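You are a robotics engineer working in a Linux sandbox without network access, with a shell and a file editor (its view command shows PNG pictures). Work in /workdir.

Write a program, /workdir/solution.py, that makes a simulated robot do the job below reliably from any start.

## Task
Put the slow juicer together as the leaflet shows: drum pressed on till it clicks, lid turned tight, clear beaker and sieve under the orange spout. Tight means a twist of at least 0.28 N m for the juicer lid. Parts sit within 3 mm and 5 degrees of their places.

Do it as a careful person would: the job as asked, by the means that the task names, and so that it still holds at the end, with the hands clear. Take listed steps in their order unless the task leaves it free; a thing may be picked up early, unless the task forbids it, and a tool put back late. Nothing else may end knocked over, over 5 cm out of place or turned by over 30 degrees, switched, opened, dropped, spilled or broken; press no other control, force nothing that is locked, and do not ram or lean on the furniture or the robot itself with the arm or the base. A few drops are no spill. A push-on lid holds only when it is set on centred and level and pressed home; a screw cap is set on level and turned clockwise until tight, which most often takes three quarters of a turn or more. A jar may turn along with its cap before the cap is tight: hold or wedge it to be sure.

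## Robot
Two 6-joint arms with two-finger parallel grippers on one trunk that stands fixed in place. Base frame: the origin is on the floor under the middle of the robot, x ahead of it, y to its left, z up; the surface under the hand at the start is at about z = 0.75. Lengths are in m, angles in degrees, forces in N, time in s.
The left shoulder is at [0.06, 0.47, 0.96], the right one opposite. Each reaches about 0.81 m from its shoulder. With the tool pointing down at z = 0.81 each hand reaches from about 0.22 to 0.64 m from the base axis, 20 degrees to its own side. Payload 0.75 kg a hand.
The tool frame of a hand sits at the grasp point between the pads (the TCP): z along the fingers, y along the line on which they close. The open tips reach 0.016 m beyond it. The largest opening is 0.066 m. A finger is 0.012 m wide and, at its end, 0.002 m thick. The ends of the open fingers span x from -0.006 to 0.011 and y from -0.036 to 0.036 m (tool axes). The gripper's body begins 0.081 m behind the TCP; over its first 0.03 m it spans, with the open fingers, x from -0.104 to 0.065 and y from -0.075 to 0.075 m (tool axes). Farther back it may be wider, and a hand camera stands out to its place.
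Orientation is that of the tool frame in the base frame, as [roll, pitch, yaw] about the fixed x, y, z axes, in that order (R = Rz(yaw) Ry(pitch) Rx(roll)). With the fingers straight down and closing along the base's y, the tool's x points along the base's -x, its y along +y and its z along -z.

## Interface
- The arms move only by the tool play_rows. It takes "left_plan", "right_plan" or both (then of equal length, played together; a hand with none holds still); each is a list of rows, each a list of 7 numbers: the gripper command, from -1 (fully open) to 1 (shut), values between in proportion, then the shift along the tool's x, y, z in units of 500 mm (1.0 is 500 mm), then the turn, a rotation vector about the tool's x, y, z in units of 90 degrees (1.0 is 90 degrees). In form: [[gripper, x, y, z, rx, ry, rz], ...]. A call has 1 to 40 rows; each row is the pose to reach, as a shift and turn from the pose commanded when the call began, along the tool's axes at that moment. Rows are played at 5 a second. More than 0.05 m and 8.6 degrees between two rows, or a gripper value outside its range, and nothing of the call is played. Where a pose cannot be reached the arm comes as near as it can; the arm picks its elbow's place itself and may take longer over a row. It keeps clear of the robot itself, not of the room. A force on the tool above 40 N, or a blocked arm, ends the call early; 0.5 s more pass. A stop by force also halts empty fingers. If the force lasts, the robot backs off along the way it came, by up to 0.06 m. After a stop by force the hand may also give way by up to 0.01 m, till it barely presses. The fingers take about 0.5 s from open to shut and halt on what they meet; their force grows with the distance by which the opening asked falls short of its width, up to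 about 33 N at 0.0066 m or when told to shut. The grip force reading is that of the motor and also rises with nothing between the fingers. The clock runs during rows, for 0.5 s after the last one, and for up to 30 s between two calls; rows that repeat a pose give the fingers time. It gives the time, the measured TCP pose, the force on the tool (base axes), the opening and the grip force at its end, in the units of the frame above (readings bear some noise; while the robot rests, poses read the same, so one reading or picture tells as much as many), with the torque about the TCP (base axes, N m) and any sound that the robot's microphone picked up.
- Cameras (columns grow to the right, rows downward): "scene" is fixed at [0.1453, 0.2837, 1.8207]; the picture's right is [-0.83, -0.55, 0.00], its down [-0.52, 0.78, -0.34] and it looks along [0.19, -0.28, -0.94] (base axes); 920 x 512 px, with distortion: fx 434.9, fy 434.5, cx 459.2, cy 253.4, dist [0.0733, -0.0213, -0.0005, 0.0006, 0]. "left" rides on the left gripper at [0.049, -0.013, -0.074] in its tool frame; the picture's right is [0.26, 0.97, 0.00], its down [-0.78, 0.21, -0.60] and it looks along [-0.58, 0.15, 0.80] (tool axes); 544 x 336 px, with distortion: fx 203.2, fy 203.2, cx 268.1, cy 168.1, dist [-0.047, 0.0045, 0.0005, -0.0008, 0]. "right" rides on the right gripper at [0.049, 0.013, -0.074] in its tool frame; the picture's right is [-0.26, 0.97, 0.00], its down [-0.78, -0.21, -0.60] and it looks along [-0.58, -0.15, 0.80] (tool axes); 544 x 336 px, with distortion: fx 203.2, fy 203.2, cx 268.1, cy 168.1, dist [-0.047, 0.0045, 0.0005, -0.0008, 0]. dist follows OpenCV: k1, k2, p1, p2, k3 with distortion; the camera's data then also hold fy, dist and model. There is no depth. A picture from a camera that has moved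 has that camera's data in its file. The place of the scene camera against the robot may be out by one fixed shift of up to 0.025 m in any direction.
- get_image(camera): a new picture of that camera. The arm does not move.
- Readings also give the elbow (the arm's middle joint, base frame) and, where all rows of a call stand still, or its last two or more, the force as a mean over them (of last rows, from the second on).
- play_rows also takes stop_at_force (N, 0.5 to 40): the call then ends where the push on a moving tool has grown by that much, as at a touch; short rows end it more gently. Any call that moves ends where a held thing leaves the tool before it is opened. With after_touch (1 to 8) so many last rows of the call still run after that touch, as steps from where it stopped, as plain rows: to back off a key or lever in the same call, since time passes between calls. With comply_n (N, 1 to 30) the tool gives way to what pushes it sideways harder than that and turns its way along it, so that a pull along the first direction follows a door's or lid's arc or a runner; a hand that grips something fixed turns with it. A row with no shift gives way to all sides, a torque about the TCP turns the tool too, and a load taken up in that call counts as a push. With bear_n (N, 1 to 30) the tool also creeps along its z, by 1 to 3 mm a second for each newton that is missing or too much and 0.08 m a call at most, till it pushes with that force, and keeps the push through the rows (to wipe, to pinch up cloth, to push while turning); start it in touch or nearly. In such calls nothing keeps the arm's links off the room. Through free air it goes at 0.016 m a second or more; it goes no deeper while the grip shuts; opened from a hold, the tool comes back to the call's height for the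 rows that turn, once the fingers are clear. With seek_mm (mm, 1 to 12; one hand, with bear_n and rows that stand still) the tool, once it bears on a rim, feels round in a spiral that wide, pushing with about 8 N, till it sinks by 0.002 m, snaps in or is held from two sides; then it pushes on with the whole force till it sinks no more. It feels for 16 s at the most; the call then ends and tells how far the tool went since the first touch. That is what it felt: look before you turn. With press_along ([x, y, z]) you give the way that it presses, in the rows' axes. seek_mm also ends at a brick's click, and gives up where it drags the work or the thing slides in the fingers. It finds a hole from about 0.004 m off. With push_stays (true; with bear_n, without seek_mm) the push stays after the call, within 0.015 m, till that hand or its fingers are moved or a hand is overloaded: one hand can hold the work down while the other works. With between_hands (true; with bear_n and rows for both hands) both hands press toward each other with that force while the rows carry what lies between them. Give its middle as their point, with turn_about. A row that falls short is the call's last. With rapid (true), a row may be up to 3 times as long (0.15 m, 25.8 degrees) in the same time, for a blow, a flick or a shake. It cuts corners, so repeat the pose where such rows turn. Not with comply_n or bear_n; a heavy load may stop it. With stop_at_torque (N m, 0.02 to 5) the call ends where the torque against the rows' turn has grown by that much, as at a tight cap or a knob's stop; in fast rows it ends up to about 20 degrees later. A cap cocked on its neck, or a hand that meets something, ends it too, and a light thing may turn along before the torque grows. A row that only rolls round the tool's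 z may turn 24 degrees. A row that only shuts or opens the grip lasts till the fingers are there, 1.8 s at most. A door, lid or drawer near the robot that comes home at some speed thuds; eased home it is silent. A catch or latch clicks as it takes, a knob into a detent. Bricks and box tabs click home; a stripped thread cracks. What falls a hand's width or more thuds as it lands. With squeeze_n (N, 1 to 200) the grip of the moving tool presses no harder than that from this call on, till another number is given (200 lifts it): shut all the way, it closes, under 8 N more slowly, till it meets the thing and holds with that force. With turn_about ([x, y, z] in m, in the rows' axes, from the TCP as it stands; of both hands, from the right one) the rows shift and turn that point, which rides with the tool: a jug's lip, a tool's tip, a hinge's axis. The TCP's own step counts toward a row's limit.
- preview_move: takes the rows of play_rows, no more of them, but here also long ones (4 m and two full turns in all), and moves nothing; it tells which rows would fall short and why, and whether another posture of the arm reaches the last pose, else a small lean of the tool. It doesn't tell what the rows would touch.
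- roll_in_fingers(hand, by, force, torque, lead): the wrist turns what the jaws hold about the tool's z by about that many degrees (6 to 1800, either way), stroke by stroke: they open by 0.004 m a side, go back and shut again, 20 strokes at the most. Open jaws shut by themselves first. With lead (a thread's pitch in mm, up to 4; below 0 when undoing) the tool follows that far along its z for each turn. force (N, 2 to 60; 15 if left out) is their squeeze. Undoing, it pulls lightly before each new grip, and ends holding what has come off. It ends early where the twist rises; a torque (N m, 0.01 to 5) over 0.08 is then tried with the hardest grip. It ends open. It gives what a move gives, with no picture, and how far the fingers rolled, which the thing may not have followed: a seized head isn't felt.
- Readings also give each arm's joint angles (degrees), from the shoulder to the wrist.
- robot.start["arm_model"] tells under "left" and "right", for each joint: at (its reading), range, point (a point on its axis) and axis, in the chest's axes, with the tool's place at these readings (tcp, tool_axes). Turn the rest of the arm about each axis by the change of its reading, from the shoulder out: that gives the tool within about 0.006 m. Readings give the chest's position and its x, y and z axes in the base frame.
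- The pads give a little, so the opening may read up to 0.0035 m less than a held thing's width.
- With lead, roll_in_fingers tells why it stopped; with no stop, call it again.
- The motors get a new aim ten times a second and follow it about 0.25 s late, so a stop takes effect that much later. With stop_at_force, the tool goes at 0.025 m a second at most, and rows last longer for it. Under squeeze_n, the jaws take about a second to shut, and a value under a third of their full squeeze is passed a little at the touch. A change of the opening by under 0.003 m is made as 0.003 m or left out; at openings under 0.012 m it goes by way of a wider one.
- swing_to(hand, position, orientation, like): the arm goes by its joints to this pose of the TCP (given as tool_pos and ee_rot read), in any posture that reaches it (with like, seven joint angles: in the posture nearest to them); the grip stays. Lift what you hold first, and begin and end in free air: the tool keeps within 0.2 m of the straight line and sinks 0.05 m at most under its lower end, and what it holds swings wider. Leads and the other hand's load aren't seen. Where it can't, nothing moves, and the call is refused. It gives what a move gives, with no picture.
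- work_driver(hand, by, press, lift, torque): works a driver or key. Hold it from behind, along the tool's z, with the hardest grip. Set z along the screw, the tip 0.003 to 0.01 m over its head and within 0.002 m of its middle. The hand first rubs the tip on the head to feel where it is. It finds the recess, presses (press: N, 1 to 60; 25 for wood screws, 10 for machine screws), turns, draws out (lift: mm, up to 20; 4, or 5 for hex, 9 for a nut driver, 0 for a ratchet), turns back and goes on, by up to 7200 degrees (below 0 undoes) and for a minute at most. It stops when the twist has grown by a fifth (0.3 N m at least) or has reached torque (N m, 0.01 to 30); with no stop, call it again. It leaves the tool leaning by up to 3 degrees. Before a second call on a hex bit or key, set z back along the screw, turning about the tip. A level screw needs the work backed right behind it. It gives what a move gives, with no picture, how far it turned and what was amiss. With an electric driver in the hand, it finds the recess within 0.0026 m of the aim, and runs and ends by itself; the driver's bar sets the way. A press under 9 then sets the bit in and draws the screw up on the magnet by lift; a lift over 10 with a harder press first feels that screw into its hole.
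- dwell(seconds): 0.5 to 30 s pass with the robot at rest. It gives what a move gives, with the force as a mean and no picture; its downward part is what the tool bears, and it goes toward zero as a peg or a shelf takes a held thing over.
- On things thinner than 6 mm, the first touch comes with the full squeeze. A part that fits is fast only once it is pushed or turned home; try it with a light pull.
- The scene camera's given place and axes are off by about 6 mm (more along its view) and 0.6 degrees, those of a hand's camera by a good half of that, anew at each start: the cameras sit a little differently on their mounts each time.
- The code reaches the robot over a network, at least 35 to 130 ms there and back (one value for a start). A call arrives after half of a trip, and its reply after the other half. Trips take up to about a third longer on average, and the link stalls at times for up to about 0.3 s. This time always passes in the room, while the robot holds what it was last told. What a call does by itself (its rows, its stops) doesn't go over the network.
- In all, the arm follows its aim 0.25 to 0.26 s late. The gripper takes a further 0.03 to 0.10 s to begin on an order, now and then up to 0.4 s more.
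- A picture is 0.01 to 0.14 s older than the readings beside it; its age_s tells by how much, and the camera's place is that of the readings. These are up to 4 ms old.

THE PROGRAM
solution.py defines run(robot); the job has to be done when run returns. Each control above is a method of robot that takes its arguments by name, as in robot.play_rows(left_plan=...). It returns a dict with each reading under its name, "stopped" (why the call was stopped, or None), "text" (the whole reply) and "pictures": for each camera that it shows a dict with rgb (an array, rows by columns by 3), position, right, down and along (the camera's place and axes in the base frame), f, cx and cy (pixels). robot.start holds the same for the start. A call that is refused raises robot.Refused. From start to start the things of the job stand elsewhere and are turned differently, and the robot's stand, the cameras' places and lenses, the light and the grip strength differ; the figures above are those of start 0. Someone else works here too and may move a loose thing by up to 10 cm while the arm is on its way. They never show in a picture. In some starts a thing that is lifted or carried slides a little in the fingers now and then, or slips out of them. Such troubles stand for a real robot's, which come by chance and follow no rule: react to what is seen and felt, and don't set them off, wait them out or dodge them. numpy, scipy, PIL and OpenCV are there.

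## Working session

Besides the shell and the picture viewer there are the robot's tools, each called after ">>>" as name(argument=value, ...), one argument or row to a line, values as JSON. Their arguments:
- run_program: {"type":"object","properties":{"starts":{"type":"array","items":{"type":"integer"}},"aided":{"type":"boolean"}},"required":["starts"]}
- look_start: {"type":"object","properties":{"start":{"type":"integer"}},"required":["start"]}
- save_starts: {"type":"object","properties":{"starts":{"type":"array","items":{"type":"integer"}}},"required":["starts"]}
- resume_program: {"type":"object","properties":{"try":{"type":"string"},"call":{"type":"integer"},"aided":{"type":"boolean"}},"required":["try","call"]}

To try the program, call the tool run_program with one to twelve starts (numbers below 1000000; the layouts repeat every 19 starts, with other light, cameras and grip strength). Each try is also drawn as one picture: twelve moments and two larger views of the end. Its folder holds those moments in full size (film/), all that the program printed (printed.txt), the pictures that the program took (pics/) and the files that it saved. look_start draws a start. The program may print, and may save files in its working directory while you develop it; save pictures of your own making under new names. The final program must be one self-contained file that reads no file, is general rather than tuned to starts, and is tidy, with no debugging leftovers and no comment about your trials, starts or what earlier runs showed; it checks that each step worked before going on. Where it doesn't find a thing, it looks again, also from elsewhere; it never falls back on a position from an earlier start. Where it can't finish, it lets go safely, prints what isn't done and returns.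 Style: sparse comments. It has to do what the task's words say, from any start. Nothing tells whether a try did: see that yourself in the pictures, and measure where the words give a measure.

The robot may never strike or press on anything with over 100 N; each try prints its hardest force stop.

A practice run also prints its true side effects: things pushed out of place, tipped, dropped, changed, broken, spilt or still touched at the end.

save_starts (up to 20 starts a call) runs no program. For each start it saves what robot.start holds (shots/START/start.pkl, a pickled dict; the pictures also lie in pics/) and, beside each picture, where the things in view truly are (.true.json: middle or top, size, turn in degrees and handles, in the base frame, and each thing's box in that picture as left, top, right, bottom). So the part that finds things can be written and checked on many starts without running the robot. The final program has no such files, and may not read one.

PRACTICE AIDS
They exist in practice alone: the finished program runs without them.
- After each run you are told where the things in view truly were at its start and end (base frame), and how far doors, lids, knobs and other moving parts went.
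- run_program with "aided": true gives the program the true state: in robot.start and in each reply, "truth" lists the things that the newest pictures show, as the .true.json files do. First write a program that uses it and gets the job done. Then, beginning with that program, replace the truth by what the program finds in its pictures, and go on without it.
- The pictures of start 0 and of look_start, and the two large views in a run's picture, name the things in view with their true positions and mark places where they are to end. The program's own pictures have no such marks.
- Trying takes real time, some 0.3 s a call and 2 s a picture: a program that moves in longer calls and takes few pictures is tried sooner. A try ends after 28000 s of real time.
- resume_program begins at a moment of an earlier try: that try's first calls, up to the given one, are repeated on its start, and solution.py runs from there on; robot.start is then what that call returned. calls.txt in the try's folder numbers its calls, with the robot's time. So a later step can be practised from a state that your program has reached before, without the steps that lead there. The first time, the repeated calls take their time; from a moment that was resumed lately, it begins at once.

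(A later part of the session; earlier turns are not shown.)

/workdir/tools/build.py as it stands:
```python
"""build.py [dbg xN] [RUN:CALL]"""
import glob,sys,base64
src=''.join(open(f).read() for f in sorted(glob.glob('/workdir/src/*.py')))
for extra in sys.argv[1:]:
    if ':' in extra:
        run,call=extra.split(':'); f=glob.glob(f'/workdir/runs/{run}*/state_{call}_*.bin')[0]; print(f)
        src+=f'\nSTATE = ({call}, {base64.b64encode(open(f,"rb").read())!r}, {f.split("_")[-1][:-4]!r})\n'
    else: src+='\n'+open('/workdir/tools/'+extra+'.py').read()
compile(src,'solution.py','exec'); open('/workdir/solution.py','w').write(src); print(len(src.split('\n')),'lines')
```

>>> run_program(
  starts=[26],
  aided=true,
)

```text
start 26: the program ran to its end; ended at 807 s after 437 calls; force stops 0; side effects: none; picture: runs/018_start26/film.png
truly, at the start (base frame, m): slow juicer base middle [0.547, -0.097, 0.813], turned -90.0 degrees; green wiper cage middle [0.479, 0.129, 0.781], turned -94.0 degrees; clear juice beaker middle [0.381, 0.342, 0.786], turned -94.0 degrees; froth sieve middle [0.374, 0.248, 0.769], turned -94.0 degrees; orange seal middle [0.369, 0.167, 0.759], turned -94.0 degrees; cone strainer middle [0.492, -0.423, 0.786], turned -91.0 degrees; black pulp beaker middle [0.49, -0.517, 0.786], turned -91.0 degrees; brown auger middle [0.376, -0.305, 0.788], turned -91.0 degrees; cream feed cone middle [0.38, -0.397, 0.771], turned -91.0 degrees; black pusher middle [0.379, -0.491, 0.79], turned -91.0 degrees; juicing drum middle [0.489, 0.286, 0.779], turned -94.0 degrees; juicer lid middle [0.488, -0.313, 0.796], turned -91.0 degrees; right juicer tray middle [0.436, -0.406, 0.756], turned -91.0 degrees; bar spoon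 middle [0.575, -0.46, 0.754], turned 88.0 degrees; blue ice cream ball middle [0.663, -0.37, 0.779], turned -10.0 degrees; green ice cream ball middle [0.681, -0.338, 0.779], turned -50.0 degrees
truly, at the end (base frame, m): slow juicer base middle [0.397, -0.092, 0.813], turned -102.0 degrees; green wiper cage middle [0.396, -0.092, 0.883], turned -134.0 degrees; clear juice beaker middle [0.416, -0.001, 0.794], turned -116.0 degrees; froth sieve middle [0.417, -0.002, 0.819], turned -175.0 degrees; orange seal middle [0.396, -0.092, 0.86], turned -142.0 degrees; cone strainer middle [0.396, -0.091, 0.888], turned -53.0 degrees; black pulp beaker middle [0.377, -0.183, 0.794], turned -45.0 degrees; brown auger middle [0.397, -0.092, 0.9], turned -61.0 degrees; cream feed cone middle [0.397, -0.092, 0.979], turned -25.0 degrees; black pusher middle [0.397, -0.092, 0.975], turned -18.0 degrees; juicing drum middle [0.397, -0.091, 0.875], turned -102.0 degrees; juicer lid middle [0.397, -0.092, 0.932], turned -124.0 degrees; right juicer tray middle [0.436, -0.406, 0.756], turned -91.0 degrees; window handle middle [0.296, -0.849, 1.287], turned to 0.0 degrees (shut 0.0, open 90.0); paper straw middle [0.595, 0.53, 0.858], turned 145.0 degrees; paper straw middle [0.602, 0.536, 0.858], turned 134.0 degrees
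truly, parts that move: window handle turns from 0 (shut) to 90 (open) degrees: 0 at the start, 0 to 0 on the way, 0 at the end
[108] Sieve: it is not where it was; trying again.
[317] Lid: it slipped out of the fingers; trying again.
[376] The lid is tight: 1.02 N m after 105 degrees.
[437] The juicer is put together.
```

```bash
cd /workdir && wc -l src/* tools/dbg.py tools/build.py && ls runs
```

```text
   82 src/10_geometry.py
   92 src/20_shape.py
   52 src/25_parts.py
   71 src/30_view.py
  137 src/40_belief.py
  230 src/50_arm.py
   32 src/60_room.py
   99 src/70_search.py
   82 src/75_things.py
  484 src/80_job.py
  134 tools/dbg.py
    9 tools/build.py
 1504 total
002_start0
003_start8
004_start8
005_start11
006_start8
007_start10
008_start10
009_start10
010_start5
011_start5
012_start5
013_start5
013_start8
014_start5
015_start5
016_start5
017_start19
017_start20
017_start21
017_start22
017_start23
017_start24
017_start25
017_start26
017_start27
017_start28
018_start26
```

```bash
cd /workdir && cat src/80_job.py
```

```text
# ---------------------------------------------------------------- the job

class Job:
    def __init__(self, robot):
        self.robot, self.belief = robot, Belief()
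        self.arms = [Arm(robot, self.belief, name) for name in ('left', 'right')]
        self.room = Frame(self.belief, np.eye(4), np.zeros(6))
        self.trays = [Thing(self.belief, side + ' tray', TRAY, [], [(0, 0, 1, 10)]) for side in ('left', 'right')]
        self.base, self.parts = juicer(self.belief)
        self.drum, self.seal, self.auger, self.lid = (self.parts[k] for k in (3, 4, 7, 8))
        self.things = [*self.trays, self.base, *self.parts]

    # ---- moving

    def other(self, arm):
        return self.arms[arm is self.arms[0]]

    def nearer(self, point):
        return min(self.arms, key=lambda arm: norm(arm.shoulder - point))

    def posts(self, *without):
        """What stands about, with the table and the clutter behind the trays."""
        posts = [t.posts() for t in self.things if t.T is not None and t not in without]
        for tray in self.trays:
            x, y, _ = tray.place
            posts += [[(x + .18, y + dy, .06, TABLE + .11), (x + .24, y + dy, .06, TABLE + .27)] for dy in (-.16, -.08, 0, .08, .16)]
        return np.vstack([*posts, [(0, 0, 9, TABLE - 5 * MM)]])

    def cloud(self, arm):
        points = hand_cloud(arm.width)
        return np.vstack([points, apply(arm.load.T, arm.load.cloud())]) if arm.load else points

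    def travel(self, arm, goal):
        """Goes to the goal, over whatever stands in the way."""
        start, cloud, posts = arm.pose, self.cloud(arm), self.posts(arm.load)
        end, routes = arm.angles(goal), []
        if end is None:
            raise Trouble(f'the {arm.name} arm cannot reach')
        for height in min(start[2, 3], goal[2, 3]) + np.arange(0, .31, .025):
            tops = [arm.within_reach(shifted(T, max(height - T[2, 3], 0) * UP)) for T in (start, goal)]
            corners = [arm.joints.q, arm.angles(tops[0], arm.joints.q), arm.angles(tops[1], end), end]
            if any(q is None for q in corners):
                continue
            room = min(gaps(apply(arm.pose_at(q), cloud), posts).min() for q in np.linspace(*corners[1:3], 20))
            routes.append((room, corners))
            if room > .025:
                break
        if not routes:
            raise Trouble(f'the {arm.name} arm finds no way')
        corners, path = max(routes, key=lambda route: route[0])[1], []
        for a, b, pace in zip(corners, corners[1:], (.018, .028, .018)):
            d = gap(chain(a)[0], chain(b)[0])
            if norm(b - a) > .05:
                path += list(np.linspace(a, b, int(max(norm(d[:3]), norm(d[3:]) * .3) / pace) + 2)[1:])
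        if path and not arm.follow(path):
            raise Trouble(f'the {arm.name} arm was held up')
        if not arm.synced:
            arm.jump(end)

    def vantage(self, arm, point, distance, slope, swing=0):
        """A pose from which the hand's camera sees the point just under the fingertips."""
        options, cloud, posts = [], hand_cloud(OPEN), self.posts()
        for more in range(0, 40, 5):
            for farther in np.arange(0, .13, .03):
                for aside in range(-60, 61, 15):
                    R = pointing(arm.heading(point) + swing + aside, slope + more - 23)
                    ray = R @ [-np.sin(17 * DEG), arm.side * .06, np.cos(17 * DEG)]
                    T = pose(point - ray * (distance + farther) - R @ arm.camera.T[:3, 3], R)
                    options.append(((more / 15) ** 2 + (farther / .05) ** 2 + (aside / 30) ** 2, T))
        best = np.inf, None
        for cost, T in sorted(options, key=lambda option: option[0]):
            if cost < best[0]:
                cost += strain(arm.angles(T)) + 20 * crowding(apply(T, cloud), posts, .035)
                best = min(best, (cost, T), key=lambda option: option[0])
        if best[1] is None:
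            raise Trouble(f'the {arm.name} arm finds no place to look from')
        return best[1]

    def park(self, arm, x=.26):
        q = arm.angles(pose([x, arm.side * .48, 1.1], pointing(0, 0)))
        if self.base.T is None:
            arm.jump(q)
        elif norm(q - arm.joints.q) > 5:
            self.travel(arm, arm.pose_at(q))

    def use(self, arm):
        self.park(self.other(arm))
        return arm

    # ---- seeing

    def assembly(self):
        return [self.base, *(part for part in self.parts if part.fitted)]

    def see(self, arm, things, doubts, least):
        """Fits the first thing, with the others, under each doubt about its pose in turn and keeps the best fit."""
        view, start, trials = arm.look(), self.belief.state(), []
        for k, doubt in enumerate(doubts):
            self.belief.restore(start)
            self.belief.loosen(things[0], doubt)
            trials.append((self.belief.fit(view, arm.camera, things)[0] - .05 * k, self.belief.state()))
        share, state = max(trials, key=lambda trial: trial[0])
        self.belief.restore(state if share > least else start)
        return share > least

    def overview(self):
        """Finds the base and the trays in the scene camera, whose error they share."""
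        for x in (.26, .19, .33):
            for arm in self.arms:
                self.park(arm, x)
            chart = Chart(View(self.robot.get_image(camera='scene')['pictures']['scene']))
            trays = trays_in(chart)
            bases = candidates([chart], self.base, grid((.25, -.3), (.8, .3), TABLE, 4 * MM),
                               [turn('z', angle) for angle in range(-45, 46, 3)])
            if len(trays) == 2 and bases and bases[0][0] > .38:
                self.belief.put(self.room, np.eye(4), spread(16, 0, 0, .6))
                for thing, T in zip((*self.trays, self.base), (*trays, bases[0][1])):
                    self.belief.put(thing, T, spread(5, .5, .1, 1.5), self.room)
                return
        raise Trouble('the base and the trays were not found')

    def floor(self, places):
        """The places, each at the height of what bears it."""
        places = places * [1, 1, 0] + TABLE * UP
        for thing, size, height in ((self.trays[0], (.1, .145), 4), (self.trays[1], (.1, .145), 4), (self.base, (.06, .135), 12)):
            places[(abs(apply(inv(thing.world()), places)[:, :2]) < size).all(1), 2] += height * MM
        return places

    def survey(self, arm, middle, size, parts):
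        """Looks for the parts about a point, from three sides."""
        mark, charts = min((*self.trays, self.base), key=lambda thing: norm(thing.place - middle)), []
        self.use(arm).opening = OPEN
        for aside, distance, slope, swing in ((0, .31, 15, 0), (.05, .27, 35, 15), (-.05, .27, 40, -35)):
            self.travel(arm, self.vantage(arm, middle + [-.02, arm.side * aside, .02], distance, slope, arm.side * swing))
            view = arm.look()
            self.belief.fit(view, arm.camera, arm.fingers, .3)
            self.belief.fit(view, arm.camera, [mark], .22)
            charts.append((Chart(view, [(f.shape, f.world()) for f in arm.fingers]), inv(mark.world()) @ view.T))
        for chart, T in charts:
            chart.view.T = mark.world() @ T
        places, found = self.floor(grid(middle[:2] - size, middle[:2] + size, 0)), []
        for part in parts:
            turns = [turn('z', angle) for angle in range(0, 360, 6 if part.keyed else 360)]
            found += [(score, part, T) for score, T in candidates([chart for chart, _ in charts], part, places, turns)]
        for score, part, T in sorted(found, key=lambda item: -item[0]):
            taken = np.vstack([t.posts()[:1] for t in self.things if t.T is not None])
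            if score > .27 and part.T is None and (norm(taken[2:, :2] - T[:2, 3], axis=1) > taken[2:, 2] + .7 * part.bulk[0, 2]).all():
                self.belief.put(part, inv(mark.world()) @ T, spread(2.5, .7, .3, 4), mark)
                self.belief.attach(part, None)
                part.home = T

    def missing(self):
        return [part for part in self.parts if part.T is None]

    def find_all(self):
        self.overview()
        for arm, tray in zip(self.arms, self.trays):
            self.survey(arm, tray.place, (.115, .16), self.missing())

    def seek(self, part):
        """Looks for a part where it last was, then all about the trays and the base."""
        spots = [] if part.home is None else [part.home[:3, 3]]
        spots += [thing.place + [0, dy, 0] for thing in (*self.trays, self.base) for dy in (-.09, .09)]
        for spot in spots:
            self.survey(self.nearer(spot), spot, (.17, .17), self.missing())
            if part.T is not None:
                return
        raise Trouble('it was not found')

    # ---- the base

    def view_base(self, arm):
        self.use(arm).opening = OPEN
        for slope, swing in ((45, 0), (55, -30)):
            self.travel(arm, self.vantage(arm, self.base.place + .06 * UP, .22, slope, arm.side * swing))
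            if not self.see(arm, self.assembly(), (spread(1, .1, .05, .5), spread(10, .1, .05, 6)), .45):
                raise Trouble('the base is not where it was')

    def pull(self, arm, goal):
        """Pinches the front of the base's collar and slides the base to the goal."""
        base, options = self.base, []
        for swing in range(60, 91, 5):
            for tilt in range(30, 66, 5):
                R = pointing(bearing(base.world()[:3, 0]) - arm.side * swing, tilt)
                T = pose(.107 * UP - arm.side * .0457 * R[:, 1] - R @ PINCH, R)
                cost = sum(strain(arm.angles(shifted(T, p))) for p in (base.place + .02 * UP, goal))
                options.append((3 * cost + (90 - swing) / 25 + (tilt - 30) / 25, T))
        hold = min(options, key=lambda option: option[0])[1]
        arm.opening = 24 * MM
        self.travel(arm, drawn_back(shifted(hold, base.place), .045))
        if not self.see(arm, [base], (spread(.5, .1, .05, .3), spread(8, .1, .05, 5)), .45):
            raise Trouble('the base is not where it was')
        arm.glide(shifted(hold, base.place), pace=.006)
        arm.settle(shifted(hold, base.place), 1.5 * MM, 3)
        arm.grip(0, 5)
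        self.belief.attach(base, arm.hand)
        start, way, lead = shifted(arm.pose, 3 * MM * UP), goal - base.place, np.zeros(3)
        shares = [0, 0, 0, *np.linspace(0, 1, int(norm(way) / .025) + 2), 1]
        for before, share in zip(shares, shares[1:]):
            path = [arm.angles(shifted(start, s * way + lead), arm.joints.q) for s in np.linspace(before, share, 5)[[1, 2, 3, 4, 4]]]
            if arm.width < 2 * MM or lean(base.world()) > 8 or any(q is None for q in path):
                break
            if not arm.play([q + arm.lag.lead(q, 0) for q in path]):
                break
            lead = np.clip(lead + (start[:3, 3] + share * way - arm.pose[:3, 3]) * [.6, .6, 1.2], -.03, .03)
            self.see(arm, [base], [spread(1, 1, 1, 1)], .3)
        self.belief.attach(base, None)
        arm.glide(shifted(arm.pose, -3 * MM * UP), free=False)
        arm.grip(24 * MM)
        self.belief.put(base, level(base.world(), TABLE), spread(4, .3, .1, 3))
        arm.glide(arm.within_reach(drawn_back(arm.pose, .05)))

    def bring_base(self):
        """Draws the base forward between the trays, till both hands can work over it."""
        for _ in range(4):
            try:
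                arm = self.nearer(self.base.place)
                self.view_base(arm)
                middle = np.mean([tray.place for tray in self.trays], axis=0)
                easy = arm.shoulder[0] + np.sqrt(max(.565 ** 2 - (abs(arm.shoulder[1]) + abs(middle[1])) ** 2, .25 ** 2))
                goal = np.array([max(middle[0] - .035, easy), middle[1], TABLE])
                if self.base.place[0] < goal[0] + .018:
                    return self.view_base(self.other(arm))
                self.pull(arm, goal)
            except Trouble as trouble:
                print(f'Base: {trouble}; looking again.')
                self.overview()
        raise Trouble('the base could not be brought within reach')

    # ---- holding

    def stance(self, arm, part, T, tilt, side, lift, headings, posts):
        """The cost of holding the part at T with each heading."""
        costs, cloud = [], hand_cloud(part.opening)
        for heading in headings:
            hand = part.grasp(T, heading, tilt, side)
            cost = max(strain(arm.angles(hand)), strain(arm.angles(shifted(hand, lift * UP))))
            if cost < np.inf:
                cost += 4 * crowding(apply(hand, cloud), posts, .016) + ((heading - arm.heading(T[:3, 3])) / 70) ** 2
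            costs.append(cost)
        return np.array(costs)

    def choose(self, arm, part):
        """The cost, tilt, wall and the two headings with which the arm best takes the part to its seat."""
        headings, options = np.arange(-130, 61, 10) * arm.side, []
        here, there, posts = part.world(), part.goal(), self.posts(part)
        about = self.posts(part, self.drum, self.base) if part is self.seal else posts
        for tilt in range(part.tilts[0], part.tilts[1] + 1, 5):
            for side in (1, -1) if part.reach else (0,):
                twist = bearing(there[:3, 0]) - bearing(here[:3, 0]) if part.keyed else 0
                take = self.stance(arm, part, here, tilt, side, .03, headings - twist, posts)
                give = self.stance(arm, part, there, tilt, side, part.entry + .012, headings, about)
                i, j = (np.argmin(take + give),) * 2 if part.keyed else (np.argmin(take), np.argmin(give))
                options.append((take[i] + give[j] + (tilt - part.tilts[0]) / 15, tilt, side, headings[i] - twist, headings[j]))
        return min(options)

    def carrying(self, arm, T, heading=None):
        """The hand's pose that gives the held part the pose T; a round part is turned to suit the heading."""
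        part = arm.load
        hand, heading = T @ inv(part.T), part.heading if heading is None else heading
        return hand if part.keyed else T @ pose(R=turn('z', heading - facing(hand))) @ inv(part.T)

    def close(self, arm, part):
        arm.grip(0, 6 if part.squeeze > 10 else 14, squeeze_n=part.squeeze)
        if not max(part.width - 7 * MM, 1.2 * MM) < arm.width < part.width + 3 * MM:
            raise Trouble('the fingers did not close on it')
        arm.load = part
        self.belief.attach(part, arm.hand)

    def open(self, arm, opening):
        part, arm.load = arm.load, None
        self.belief.attach(part, None)
        arm.grip(opening, squeeze_n=200)

    def fetch(self, part, least):
        if part.T is None:
            self.seek(part)
        arm = self.nearer(part.place) if abs(part.place[1] - self.base.place[1]) > .05 else None
        arm = self.use(arm or min(self.arms, key=lambda a: self.choose(a, part)))
        cost, tilt, side, heading, part.heading = self.choose(arm, part)
        if cost == np.inf:
            raise Trouble('it is out of reach')

        def grasp(back=0.0):
            return drawn_back(part.grasp(part.world(), heading, tilt, side), back)

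        def check():
            if not self.see(arm, [part], (spread(.5, .3, .2, 1), spread(7, .3, .2, 8)), least):
                part.T = None
                raise Trouble('it is not where it was')

        arm.opening = OPEN
        self.travel(arm, grasp(.075))
        check()
        arm.opening = part.opening
        clearance = (part.height - part.hold + 14 * MM) / np.cos(tilt * DEG)
        arm.glide(grasp(clearance))
        check()
        arm.settle(grasp(clearance - 3 * MM), 1 * MM, 3)
        arm.glide(grasp(), pace=.005)
        arm.settle(grasp(), 1 * MM, 3)
        part.home = part.world()
        self.close(arm, part)
        arm.glide(arm.within_reach(shifted(arm.pose, .025 * UP)), pace=.005)
        self.belief.loosen(part, spread(1, .7, 1.5, 1.5))
        self.watch(arm)
        return arm

    def watch(self, arm, *others):
        """Sees how the part lies in the fingers, and against the others."""
        part = arm.load
        if arm.width < max(part.width / 2, 1 * MM):
            raise Trouble('it slipped out of the fingers')
        if not self.see(arm, [part, *others], (spread(.4, .4, .5, .5), spread(3, 3, 5, 4)), .3):
            raise Trouble('it is not seen in the fingers')

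    # ---- fitting

    def deepest(self, arm, part):
        """How near to its seat a part that is held inside the drum comes before the fingers meet the rim."""
        cloud = hand_cloud(part.width + 6 * MM)
        for height in np.arange(2, 40) * MM:
            points = apply(inv(self.drum.world()) @ self.carrying(arm, part.goal(height)), cloud)
            if (norm(points[points[:, 2] < self.drum.height + 3 * MM, :2], axis=1) < 40.5 * MM).all():
                break
        return height

    def lower(self, arm, part):
        """Carries the part over its seat and brings it down; where it catches, it is lifted and aimed anew."""
        def at(height, aside=(0, 0)):
            return self.carrying(arm, shifted(part.goal(height), np.array([*aside, 0]) * MM))

        self.belief.loosen(self.base, spread(.7, .05, .02, .4))
        self.travel(arm, arm.within_reach(drawn_back(at(part.entry + .012), .02)))
        self.watch(arm, *self.assembly())
        end = self.deepest(arm, part) if part is self.seal else part.rest + (2.5 if part.play else -3) * MM
        start = max(part.gate, end) + 5 * MM
        if part.entry > start:
            arm.glide(at(part.entry + .008), pace=.006)
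            self.watch(arm, *self.assembly())
            arm.settle(at(part.entry + .004), 1.2 * MM, 3)
        for aside in ((0, 0), (0, 0), (1.3, 0), (-1.3, 0), (0, 1.3), (0, -1.3)):
            self.descend(arm, part, lambda height: at(height, aside), start)
            self.watch(arm, *self.assembly())
            arm.settle(at(start - 1 * MM, aside), .7 * MM, 4)
            self.descend(arm, part, lambda height: at(height, aside), end)
            if part.offset()[1] < max(end, part.rest) + 3.5 * MM:
                break
            start = part.offset()[1] + 5 * MM
        else:
            raise Trouble('it catches on its way down')
        if part.play:
            self.watch(arm, *self.assembly())
            arm.settle(at(end), .9 * MM, 5)

    def descend(self, arm, part, at, end):
        """Goes to a height over the seat in short steps, and no farther than it gets."""
        start = part.offset()[1]
        for height in np.linspace(start, end, int(abs(start - end) / .009) + 2)[1:]:
            arm.glide(at(height), pace=.003, free=height > part.gate + 3 * MM)
            if part.offset()[1] > height + 6 * MM:
                break
        if part.offset()[1] > max(end, part.rest) + 3 * MM:
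            arm.glide(at(max(end, part.offset()[1] - 7 * MM)), pace=.003, free=False)

    def leave(self, arm, part):
        """Lets go, draws back, and sees whether the part sits in its place."""
        self.open(arm, min(part.width + (8 if part is self.seal else 14) * MM, OPEN))
        part.T = None
        arm.glide(arm.within_reach(drawn_back(arm.pose, part.height - part.hold + .03)), pace=.006)
        return self.seated(arm, part)

    def seated(self, arm, part):
        arm.grip(OPEN, 2)
        self.belief.put(part, pose(part.seat), spread(1, .7, .7, 2), part.host)
        part.home = part.goal()
        if not self.see(arm, [part, *self.assembly()], (spread(.3, .3, .3, .3), spread(3, 5, 5, 4)), .33):
            part.T = None
            raise Trouble('it is not seen in its place')
        aside, above, leaning = part.offset()
        return aside < 2.4 * MM and abs(above) < 2.7 * MM and leaning < 3.5

    def press(self):
        """Wedges the open fingers into the drum's mouth and pushes till it clicks."""
        drum = self.drum
        arm = self.use(self.nearer(drum.place))

        def at(height, tilt):
            R = pointing(arm.heading(drum.place), tilt)
            return pose(drum.place + (drum.height + height) * UP - R[:, 0] * PINCH[0], R)

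        tilt = min(range(5, 41, 5), key=lambda t: strain(arm.angles(at(.03, t))) + t / 40)
        arm.opening = OPEN
        self.travel(arm, arm.within_reach(at(.05, tilt)))
        self.see(arm, self.assembly(), [spread(.5, .05, .02, .3)], .3)
        arm.settle(at(.024, tilt), 1.2 * MM)
        arm.glide(at(0, tilt), pace=.003, free=False)
        q = arm.joints.q
        for force in range(15, 71, 5):
            if self.clicked() or not arm.push(-force * UP, q) or arm.force[2] > 37:
                break
        arm.glide(arm.within_reach(at(.04, tilt)), pace=.006, free=False)
        if not self.clicked():
            raise Trouble('it did not click')

    def clicked(self):
        return any(arm.snaps for arm in self.arms)

    def screw(self, arm):
        """Turns the lid clockwise, stroke by stroke, till the twist stays well over what is asked."""
        lid, twists, ahead = self.lid, [], arm.heading(self.lid.place)
        tilt, heading = 180 - lean(arm.pose), facing(arm.pose)
        headings = [h for h in ahead + np.arange(-45, 46, 5) if strain(arm.angles(lid.grasp(lid.goal(), h, tilt, 0))) < 1]
        for _ in range(8):
            while headings and heading - 7.5 >= headings[0]:
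                T = lid.goal(lid.offset()[1] - 2 * MM)
                path = [arm.angles(self.carrying(arm, T, heading - part), arm.joints.q) for part in (2.5, 5, 7.5, 7.5, 7.5)]
                if any(q is None for q in path):
                    break
                way, heading = np.sign(path[-1] - path[0]) * (abs(path[-1] - path[0]) > .2), heading - 7.5
                if not arm.play([q + arm.lag.lead(q, way) for q in path]):
                    raise Trouble('the turn was cut short')
                twists.append((arm.torque + np.cross(arm.pose[:3, 3] - lid.place, arm.force))[2])
                if len(twists) > 2 and (min(twists[-2:]) > .7 or min(twists[-3:]) > .52):
                    arm.glide(arm.pose, free=False)
                    return print(f'The lid is tight: {np.mean(twists[-2:]):.2f} N m after {7.5 * len(twists):.0f} degrees.')
            self.open(arm, OPEN)
            self.belief.put(lid, pose(lid.seat + 1.5 * MM * UP), spread(.4, 1.5, .4, 1), lid.host)
            arm.glide(*(lid.grasp(lid.world(), h, tilt, 0) for h in np.linspace(heading, headings[-1], 9)), pace=.02)
            heading = headings[-1]
            self.see(arm, [lid, *self.assembly()], [spread(.2, .2, .2, .2)], .3)
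            arm.settle(lid.grasp(lid.world(), heading, tilt, 0), 1 * MM, 3)
            self.close(arm, lid)
        raise Trouble('it does not come tight')

    def recover(self):
        """Frees the hands after a trouble; a part that is still held stays held."""
        for arm in self.arms:
            part = arm.load
            if part and arm.width < max(part.width / 2, 1 * MM):
                part.home, part.T, arm.load = level(part.world(), TABLE), None, None
            if not arm.load and arm.opening < OPEN:
                arm.grip(min(arm.width + 20 * MM, OPEN), squeeze_n=200)
            if arm.pose[2, 3] < 1.05:
                arm.glide(arm.within_reach(shifted(drawn_back(arm.pose, 0 if arm.load else .03), .03 * UP)), pace=.006)

    def mount(self, part):
        for attempt in range(6):
            try:
                if not part.fitted:
                    arm = next((a for a in self.arms if a.load), None) or self.fetch(part, .5 - .04 * attempt)
                    self.lower(arm, part)
                    if part is self.lid:
                        self.screw(arm)
                    if not self.leave(arm, part):
                        self.belief.attach(part, None)
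                        raise Trouble('it does not sit right')
                    part.fitted = True
                if part is self.drum:
                    self.press()
                return
            except Trouble as trouble:
                print(f'{part.name.capitalize()}: {trouble}; trying again.')
                self.recover()
        raise Trouble(f'the {part.name} could not be fitted')

    def work(self):
        self.find_all()
        self.bring_base()
        for part in self.parts:
            self.mount(part)
        for arm in self.arms:
            self.park(arm)


def run(robot):
    job = Job(robot)
    try:
        job.work()
        print('The juicer is put together.')
    except (Trouble, robot.Refused) as trouble:
        print(f'Stopped: {trouble}. Not fitted: ' + ', '.join(part.name for part in job.parts if not part.fitted))
```

```bash
cd /workdir && cat src/10_geometry.py src/20_shape.py src/25_parts.py src/30_view.py
```

```text
"""Puts the slow juicer together with two soft arms, guided by edge models of its parts."""
import re

import cv2
import numpy as np
from scipy.spatial import ConvexHull
from scipy.spatial.transform import Rotation

MM, DEG = 0.001, np.pi / 180
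TABLE = 0.75
UP = np.array([0.0, 0.0, 1.0])
norm = np.linalg.norm


# ---------------------------------------------------------------- poses

def pose(p=(0, 0, 0), R=np.eye(3)):
    T = np.eye(4)
    T[:3, :3], T[:3, 3] = R, p
    return T


def turn(axis, degrees):
    c, s, R = np.cos(degrees * DEG), np.sin(degrees * DEG), np.eye(3)
    i, j = {'x': (1, 2), 'y': (2, 0), 'z': (0, 1)}[axis]
    R[i, i], R[i, j], R[j, i], R[j, j] = c, -s, s, c
    return R


def apply(T, X):
    return np.asarray(X) @ T[:3, :3].T + T[:3, 3]


def inv(T):
    return pose(-T[:3, :3].T @ T[:3, 3], T[:3, :3].T)


def step(d):
    """The pose of a shift and a rotation vector."""
    return pose(d[:3], Rotation.from_rotvec(d[3:]).as_matrix())


def gap(A, B):
    """The shift and rotation vector that lead from A to B, in A's axes."""
    D = inv(A) @ B
    return np.r_[D[:3, 3], Rotation.from_matrix(D[:3, :3]).as_rotvec()]


def adjoint(T):
    A = np.zeros((6, 6))
    A[:3, :3] = A[3:, 3:] = T[:3, :3]
    A[:3, 3:] = np.cross(T[:3, 3], T[:3, :3].T).T
    return A


def shifted(T, d):
    return pose(T[:3, 3] + d, T[:3, :3])


def spread(side, along, tilt, spin):
    """Standard deviations of a pose, given in mm and degrees."""
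    return np.r_[np.array([side, side, along]) * MM, np.array([tilt, tilt, spin]) * DEG]


def lean(T):
    return np.arccos(np.clip(T[2, 2], -1, 1)) / DEG


def bearing(v):
    return np.arctan2(v[1], v[0]) / DEG


def level(T, z):
    return pose([*T[:2, 3], z], turn('z', bearing(T[:3, 0])))


def drawn_back(T, distance):
    return shifted(T, -distance * T[:3, 2])


def facing(T):
    return bearing(np.cross(T[:3, 1], UP))


# ---------------------------------------------------------------- shapes (mm, from the middle of the foot)

STEP, DARK, ORANGE, TEAL = range(4)


def ring(r, z, kind=STEP, at=(0, 0), span=(0, 360), face=0):
    """A circular edge; with face 1 (-1) only where its wall turns to (from) the eye."""
    count = int(np.clip(r * (span[1] - span[0]) * DEG / 2, 8, 80))
    a = (span[0] + (span[1] - span[0]) * (np.arange(count) + .5) / count) * DEG
    out = np.c_[np.cos(a), np.sin(a), 0 * a]
    return r * out + [*at, z], np.cross(UP, out), face * out, kind


def line(a, b, kind=STEP, face=(0, 0, 0)):
    a, b = np.array(a, float), np.array(b, float)
    count = int(np.clip(norm(b - a) / 2, 3, 40))
    share = (np.arange(count)[:, None] + .5) / count
    return a + (b - a) * share, np.tile((b - a) / norm(b - a), (count, 1)), np.tile(face, (count, 1)), kind


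def outline(x, y, r, z, kind=STEP, face=0):
    """The edges of a rectangle with rounded corners."""
    edges = []
    for quarter in range(4):
        R, (a, b) = turn('z', 90 * quarter), (y, x) if quarter % 2 else (x, y)
        edges.append(line(R @ [a, r - b, z], R @ [a, b - r, z], kind, face * R[:, 0]))
        edges.append(ring(r, z, kind, (R @ [a - r, b - r, 0])[:2], (90 * quarter, 90 * quarter + 90), face))
    return edges


def box(xs, ys, zs):
    return np.array([(x, y, z) for x in xs for y in ys for z in zs], float)


class Shape:
    """Edges, round walls whose outline shows, and the round and flat bodies that hide what lies behind."""

    def __init__(self, edges, walls=(), solids=(), blocks=()):
        self.points = np.vstack([e[0] for e in edges]) * MM
        self.tangents = np.vstack([e[1] for e in edges])
        self.faces = np.vstack([e[2] for e in edges])
        self.kinds = np.concatenate([np.full(len(e[0]), e[3]) for e in edges])
        self.groups = np.concatenate([np.full(len(e[0]), g) for g, e in enumerate(edges)])
        rows = []
        for g, (r0, z0, r1, z1) in enumerate(walls):
            points, tangents, _, _ = line((r0, 0, z0), (r1, 0, z1))
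            rows += [(p[0] * MM, p[2] * MM, t[0], t[2], len(edges) + g) for p, t in zip(points, tangents)]
        self.walls = np.array(rows).reshape(-1, 5)
        self.cones = np.array([(*a, *b) for s in solids for a, b in zip(s, s[1:])], float).reshape(-1, 4) * MM
        self.cones[:, 3] += 1e-6 * (self.cones[:, 3] == self.cones[:, 1])
        self.blocks = [ConvexHull(np.array(b) * MM).equations for b in blocks]
        extent = np.vstack([self.points] + [np.array(b) * MM for b in blocks])
        self.middle = (extent.min(0) + extent.max(0)) / 2
        self.radius = norm(extent - self.middle, axis=1).max() + 5 * MM

    def edges(self, eye):
        """Points, tangents, kinds (below 0: not to be seen) and groups of the edges, as seen from eye."""
        turned = ((eye - self.points) * self.faces).sum(1) < 0
        parts = [(self.points, self.tangents, np.where(turned, -1, self.kinds), self.groups)]
        r, z, dr, dz, group = self.walls.T
        cos = (dz * r - dr * (z - eye[2])) / (dz * np.hypot(*eye[:2]) + 1e-12)
        for side in (1, -1):
            a = np.arctan2(eye[1], eye[0]) + side * np.arccos(np.clip(cos, -1, 1))
            parts.append((np.c_[r * np.cos(a), r * np.sin(a), z], np.c_[dr * np.cos(a), dr * np.sin(a), dz] * side,
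                          np.where(abs(cos) < .9, STEP, -1), group.astype(int)))
        return [np.concatenate(column) for column in zip(*parts)]

    def hides(self, eye, X):
        """Which of the points X this body hides from eye."""
        hidden = np.zeros(len(X), bool)
        length = norm(X - eye, axis=1)
        near = norm(np.cross(X - eye, self.middle - eye), axis=1) < self.radius * length
        if not near.any():
            return hidden
        ray, end, hit = X[near] - eye, 1 - 1.5 * MM / length[near], False
        r0, z0, r1, z1 = self.cones.T[:, :, None]
        slope = (r1 - r0) / (z1 - z0)
        start, grow = r0 - .3 * MM + slope * (eye[2] - z0), slope * ray[:, 2]
        a, b = (ray[:, :2] ** 2).sum(1) - grow ** 2, ray[:, :2] @ eye[:2] - start * grow
        square = b * b - a * (eye[:2] @ eye[:2] - start ** 2)
        for side in (1, -1):
            t = (side * np.sqrt(np.maximum(square, 0)) - b) / a
            z = eye[2] + t * ray[:, 2]
            hit = hit | ((square > 0) & (t > 0) & (t < end) & ((z - z0) * (z - z1) < 0)).any(0)
        for planes in self.blocks:
            rate = ray @ planes[:, :3].T + 1e-12
            t = -(planes[:, :3] @ eye + planes[:, 3] + .2 * MM) / rate
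            hit = hit | (np.where(rate < 0, t, 0).max(1) < np.minimum(np.where(rate > 0, t, 1).min(1), end))
        hidden[near] = hit
        return hidden


def finger(side):
    flip = np.array([1, side, 1])
    edges = [((8.7, .1, 16), (-1.1, 0, 15.8)), ((9.2, .4, 13.3), (18.8, 6.2, -38)), ((-2, .25, 13.3), (-23.1, 6, -46.2)),
             ((8.4, 1.3, 17), (12.6, 10, -3.3)), ((.5, 2.4, -7.2), (-12.8, 6.1, -44.2)), ((3.2, 2.3, -6), (10.4, 6.2, -43))]
    blade = [(8.7, .1, 16), (-1.1, 0, 15.8), (8.7, 2, 16), (-1.1, 2, 15.8), (18.8, 6.2, -38), (17.5, 19, -23.6),
             (-32.5, 8.6, -73), (-32.5, 22, -73), (15, 8.6, -62), (18, 26, -42)]
    root = [(15.5 + 12.5 * np.cos(a), y, -49.5 + 12.5 * np.sin(a)) for a in np.arange(12) * 30 * DEG for y in (7.5, 28.5)]
    return Shape([line(a * flip, b * flip) for a, b in edges],
                 blocks=[blade * flip, root * flip, box((-30, 20), (8.6, 28), (-58, -85)) * flip])


FINGERS = {side: finger(side) for side in (1, -1)}
TRAY = Shape(outline(105.2, 150.2, 13.6, 10.3, TEAL, -1) + outline(104.7, 149.8, 13.6, 3.9, TEAL, 1))
BASE = Shape(outline(59.4, 134.4, 22.2, 11.4, face=-1) + outline(59.4, 134.4, 22.2, 2.8, face=1)
             + [ring(53.8, 12.3, face=1)]
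             + [ring(r, z, span=span, face=face) for span in ((-65, 65), (115, 245))
                for r, z, face in ((47.7, 109.5, -1), (43.7, 109.5, 1), (47.7, 100.3, 1), (43.7, 100.3, -1))]
             + [ring(r, 16.3, at=(0, y)) for r in (31.5, 31.5) for y in (95.3, -95.3)],
             [(54.2, 14, 49.7, 97), (5.8, 104, 5.8, 124)], [[(53.5, 12), (49, 99), (0, 99)]],
             [box((-56, 56), (-128, 128), (2, 10))])
CLEAR = Shape([ring(29.5, 64), ring(27.4, 64), ring(29.2, 0, face=1)]
              + [ring(29.6, z, ORANGE) for z in (52.9, 36.8, 20.8)], [(29.6, 3, 29.6, 61)])
BLACK = Shape([ring(29.2, 64), ring(27, 64), ring(29.1, 1.4)], [(29.2, 3, 29.2, 61)],
              [[(0, 3), (27.3, 3), (27.3, 63), (29, 63), (29, 0)]])
SIEVE = Shape([ring(29.3, 31.1), ring(24.9, 31.1), ring(23.4, 14.4, face=-1), ring(16.9, 3.2, face=-1),
               ring(29.2, 21.2, face=1)], [], [[(0, 1), (19, 1), (23, 14), (25, 30), (29, 30), (25, 16), (20, 0)]])
SEAL = Shape([ring(17, 9.9), ring(10.1, 9.9), ring(17, 0.8), ring(10.1, 0.8)], [(17, 1, 17, 9)],
             [[(10.3, 0), (10.3, 9.3), (16.8, 9.3), (16.8, 0)]])
DRUM = Shape([ring(42.5, 50.2), ring(43.1, 36.9, DARK), ring(43.1, 22.8, DARK), ring(43.2, 1.5, face=1),
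              ring(41.1, 0.4, face=-1), ring(7.7, 14)]
             + [line((x, -46, z), (x, -81.7, z)) for x in (-12.9, 12.9) for z in (0.6, 19.5)]
             + [line((x, -81.7, 0.6), (x, -81.7, 19.5)) for x in (-12.9, 12.9)]
             + [line((-6.6, y, 16.7), (6.6, y, 16.7)) for y in (83.8, 76.7)]
             + [line((x, y, 1), (x, y, 16.7)) for x in (-6.6, 6.6) for y in (83.8, 76.7)],
             [(42.9, 3, 42.9, 47)], [], [box((-12, 12), (-79, -43), (1.5, 18.5)), box((-8, 8), (80, 84), (2, 13))])
CAGE = Shape([ring(r, z) for r in (37.4, 34.6) for z in (55, 43.7)]
             + [ring(r, z) for r in (37.6, 34.1) for z in (6.7, 0.1)], [],
             [[(35, low), (35, high), (37, high), (37, low)] for low, high in ((43.5, 54.5), (.5, 5.5))])
STRAINER = Shape([ring(32.9, 64.8), ring(28.9, 64.9), ring(27.6, 51.8, face=-1), ring(31.5, 52.5, face=1),
                  ring(24.1, 11), ring(22.3, 0.4, face=1)], [(24.1, 10, 30, 48)],
                 [[(20, 0), (29.3, 51), (29.3, 64), (32.5, 64), (31.5, 51), (29.5, 50), (22, 0)]])
AUGER = Shape([ring(6.9, 67.5), ring(18.7, 43.4), ring(21.9, 34), ring(16.1, 0.2, face=1)],
              [(6.8, 57, 6.8, 66), (8.8, 52, 18.3, 44)], [[(0, 67), (6.5, 67), (6.5, 54), (19, 42), (15, 0)]])
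LID = Shape([ring(21.7, 84.8), ring(22.8, 38, face=1), ring(40.1, 37.9), ring(46.4, 31, face=-1),
             ring(47.6, 1.5, face=1), ring(46.7, 8.2, face=1)], [(23, 44, 23, 81), (47, 10, 47, 28)])
CONE = Shape([ring(31, 34), ring(28.8, 33.9), ring(16.8, 15.1), ring(16.9, 0.5), ring(30.9, 24.4, face=1),
              ring(19.4, 1.3, face=1)], [(30.9, 25, 30.9, 33)],
             [[(17, 0), (17, 13.5), (29.2, 25), (29.2, 33), (30.7, 33), (30.7, 24), (19, 12), (19, 0)]])
PUSHER = Shape([ring(13.3, 70.4, face=-1), ring(20.5, 39.8), ring(15.9, 1.2)], [(13.8, 48, 13.8, 67), (15.3, 2, 15.3, 32)],
               [[(0, 68.5), (13.5, 68.5), (13.5, 45), (20, 39), (15.5, 35), (15.5, 0)]])


# ---------------------------------------------------------------- pictures

class View:
    """A picture, with its lens and the camera's pose T."""
    CHANNELS = np.array([[.33, .7, -.35], [.45, -.7, -.35], [.22, 0, .7]], np.float32)

    def __init__(self, picture):
        self.rgb = np.asarray(picture['rgb'])
        self.image = cv2.GaussianBlur(self.rgb.astype(np.float32), (0, 0), .6) @ self.CHANNELS
        self.focus = np.array([picture['f'], picture.get('fy', picture['f'])])
        self.centre = np.array([picture['cx'], picture['cy']])
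        self.distortion = picture.get('dist', np.zeros(5))
        self.size = np.array(self.rgb.shape[1::-1])
        axes = np.c_[picture['right'], picture['down'], picture['along']]
        self.T = self.told = pose(picture['position'], Rotation.from_matrix(axes).as_matrix())

    def project(self, X):
        x = apply(inv(self.T), X)
        flat = x[..., :2] / np.maximum(x[..., 2:], MM)
        r = np.minimum((flat ** 2).sum(-1, keepdims=True), 4)
        k1, k2, p1, p2 = self.distortion[:4]
        return self.centre + self.focus * (flat * (1 + k1 * r + k2 * r * r + 2 * flat @ [[p2], [p1]]) + r * [p2, p1])

    def rays(self, uv):
        flat = ((uv - self.centre) / self.focus)[:, None]
        flat = cv2.undistortPoints(flat, np.eye(3), np.array(self.distortion, float))[:, 0]
        return np.c_[flat, np.ones(len(flat))] @ self.T[:3, :3].T

    def inside(self, uv, margin=3):
        return ((uv > margin) & (uv < self.size - 1 - margin)).all(-1)

    def trace(self, shape, T, bodies, spacing=3):
        """The edge points of a shape that no body hides: index, place, pixel, normal, kind and group."""
        eye = self.T[:3, 3]
        points, tangents, kinds, groups = shape.edges(apply(inv(T), eye))
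        X = apply(T, points)
        uv = self.project(X)
        i = np.flatnonzero((kinds >= 0) & self.inside(uv) & ((X - eye) @ self.T[:3, 2] > .02))
        i = i[np.unique(np.c_[groups[i], uv[i] // spacing], axis=0, return_index=True)[1]]
        for body, place in bodies:
            back = inv(place)
            i = i[~body.hides(apply(back, eye), apply(back, X[i]))]
        normals = (self.project(X[i] + .1 * MM * tangents[i] @ T[:3, :3].T) - uv[i])[:, ::-1] * [1, -1]
        return i, X[i], uv[i], normals / norm(normals, axis=1, keepdims=True), kinds[i], groups[i]

    def lever(self, X, normals):
        """Pixels along the normals for each unit of a twist about the origin."""
        uv = self.project(X)
        rate = np.stack([((self.project(X + 1e-5 * e) - uv) * normals).sum(1) for e in np.eye(3)], 1) / 1e-5
        return np.c_[rate, np.cross(X, rate)]

    def marks(self, uv, normals, kinds, reach):
        """Offsets and strengths of the likeliest edges along each normal."""
        offsets = np.arange(-reach - 2, reach + 2.1, .5)
        spots = uv[:, None] + offsets[:, None] * normals[:, None]
        aside = normals[:, None, ::-1] * [1.2, -1.2]
        strip = sum(cv2.remap(self.image, (spots + k * aside).astype(np.float32), None, cv2.INTER_LINEAR,
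                              borderMode=cv2.BORDER_REPLICATE) for k in (-1, 0, 1)) / 3
        flanks = (strip[:, :-6] + strip[:, 6:]) / 2
        rise, dip = strip[:, 4:-2] - strip[:, 2:-4], flanks - strip[:, 3:-3]
        tint = strip[..., 1] / (strip[..., 0] + 20)
        teal = abs(tint[:, 4:-2] - tint[:, 2:-4]) * (flanks[..., 0] + 20)
        signal = np.choose(kinds[:, None], [norm(rise, axis=2), dip[..., 0], dip @ [.15, -1, .6], teal])
        a, b, c = signal[:, :-2], signal[:, 1:-1], signal[:, 2:]
        places = offsets[4:-4] + np.clip(.25 * (a - c) / np.minimum(a - 2 * b + c, -1e-6), -.5, .5)
        power = (b / (25 + flanks[:, 1:-1, 0]) ** .7) ** 2
        strengths = np.where((b > a) & (b >= c) & (b > 0), power / (power + .13 ** 2), 0)
        best = np.argsort(-strengths, axis=1)[:, :int(np.clip(reach * .8, 3, 10))]
        return np.take_along_axis(places, best, 1), np.take_along_axis(strengths, best, 1)
```

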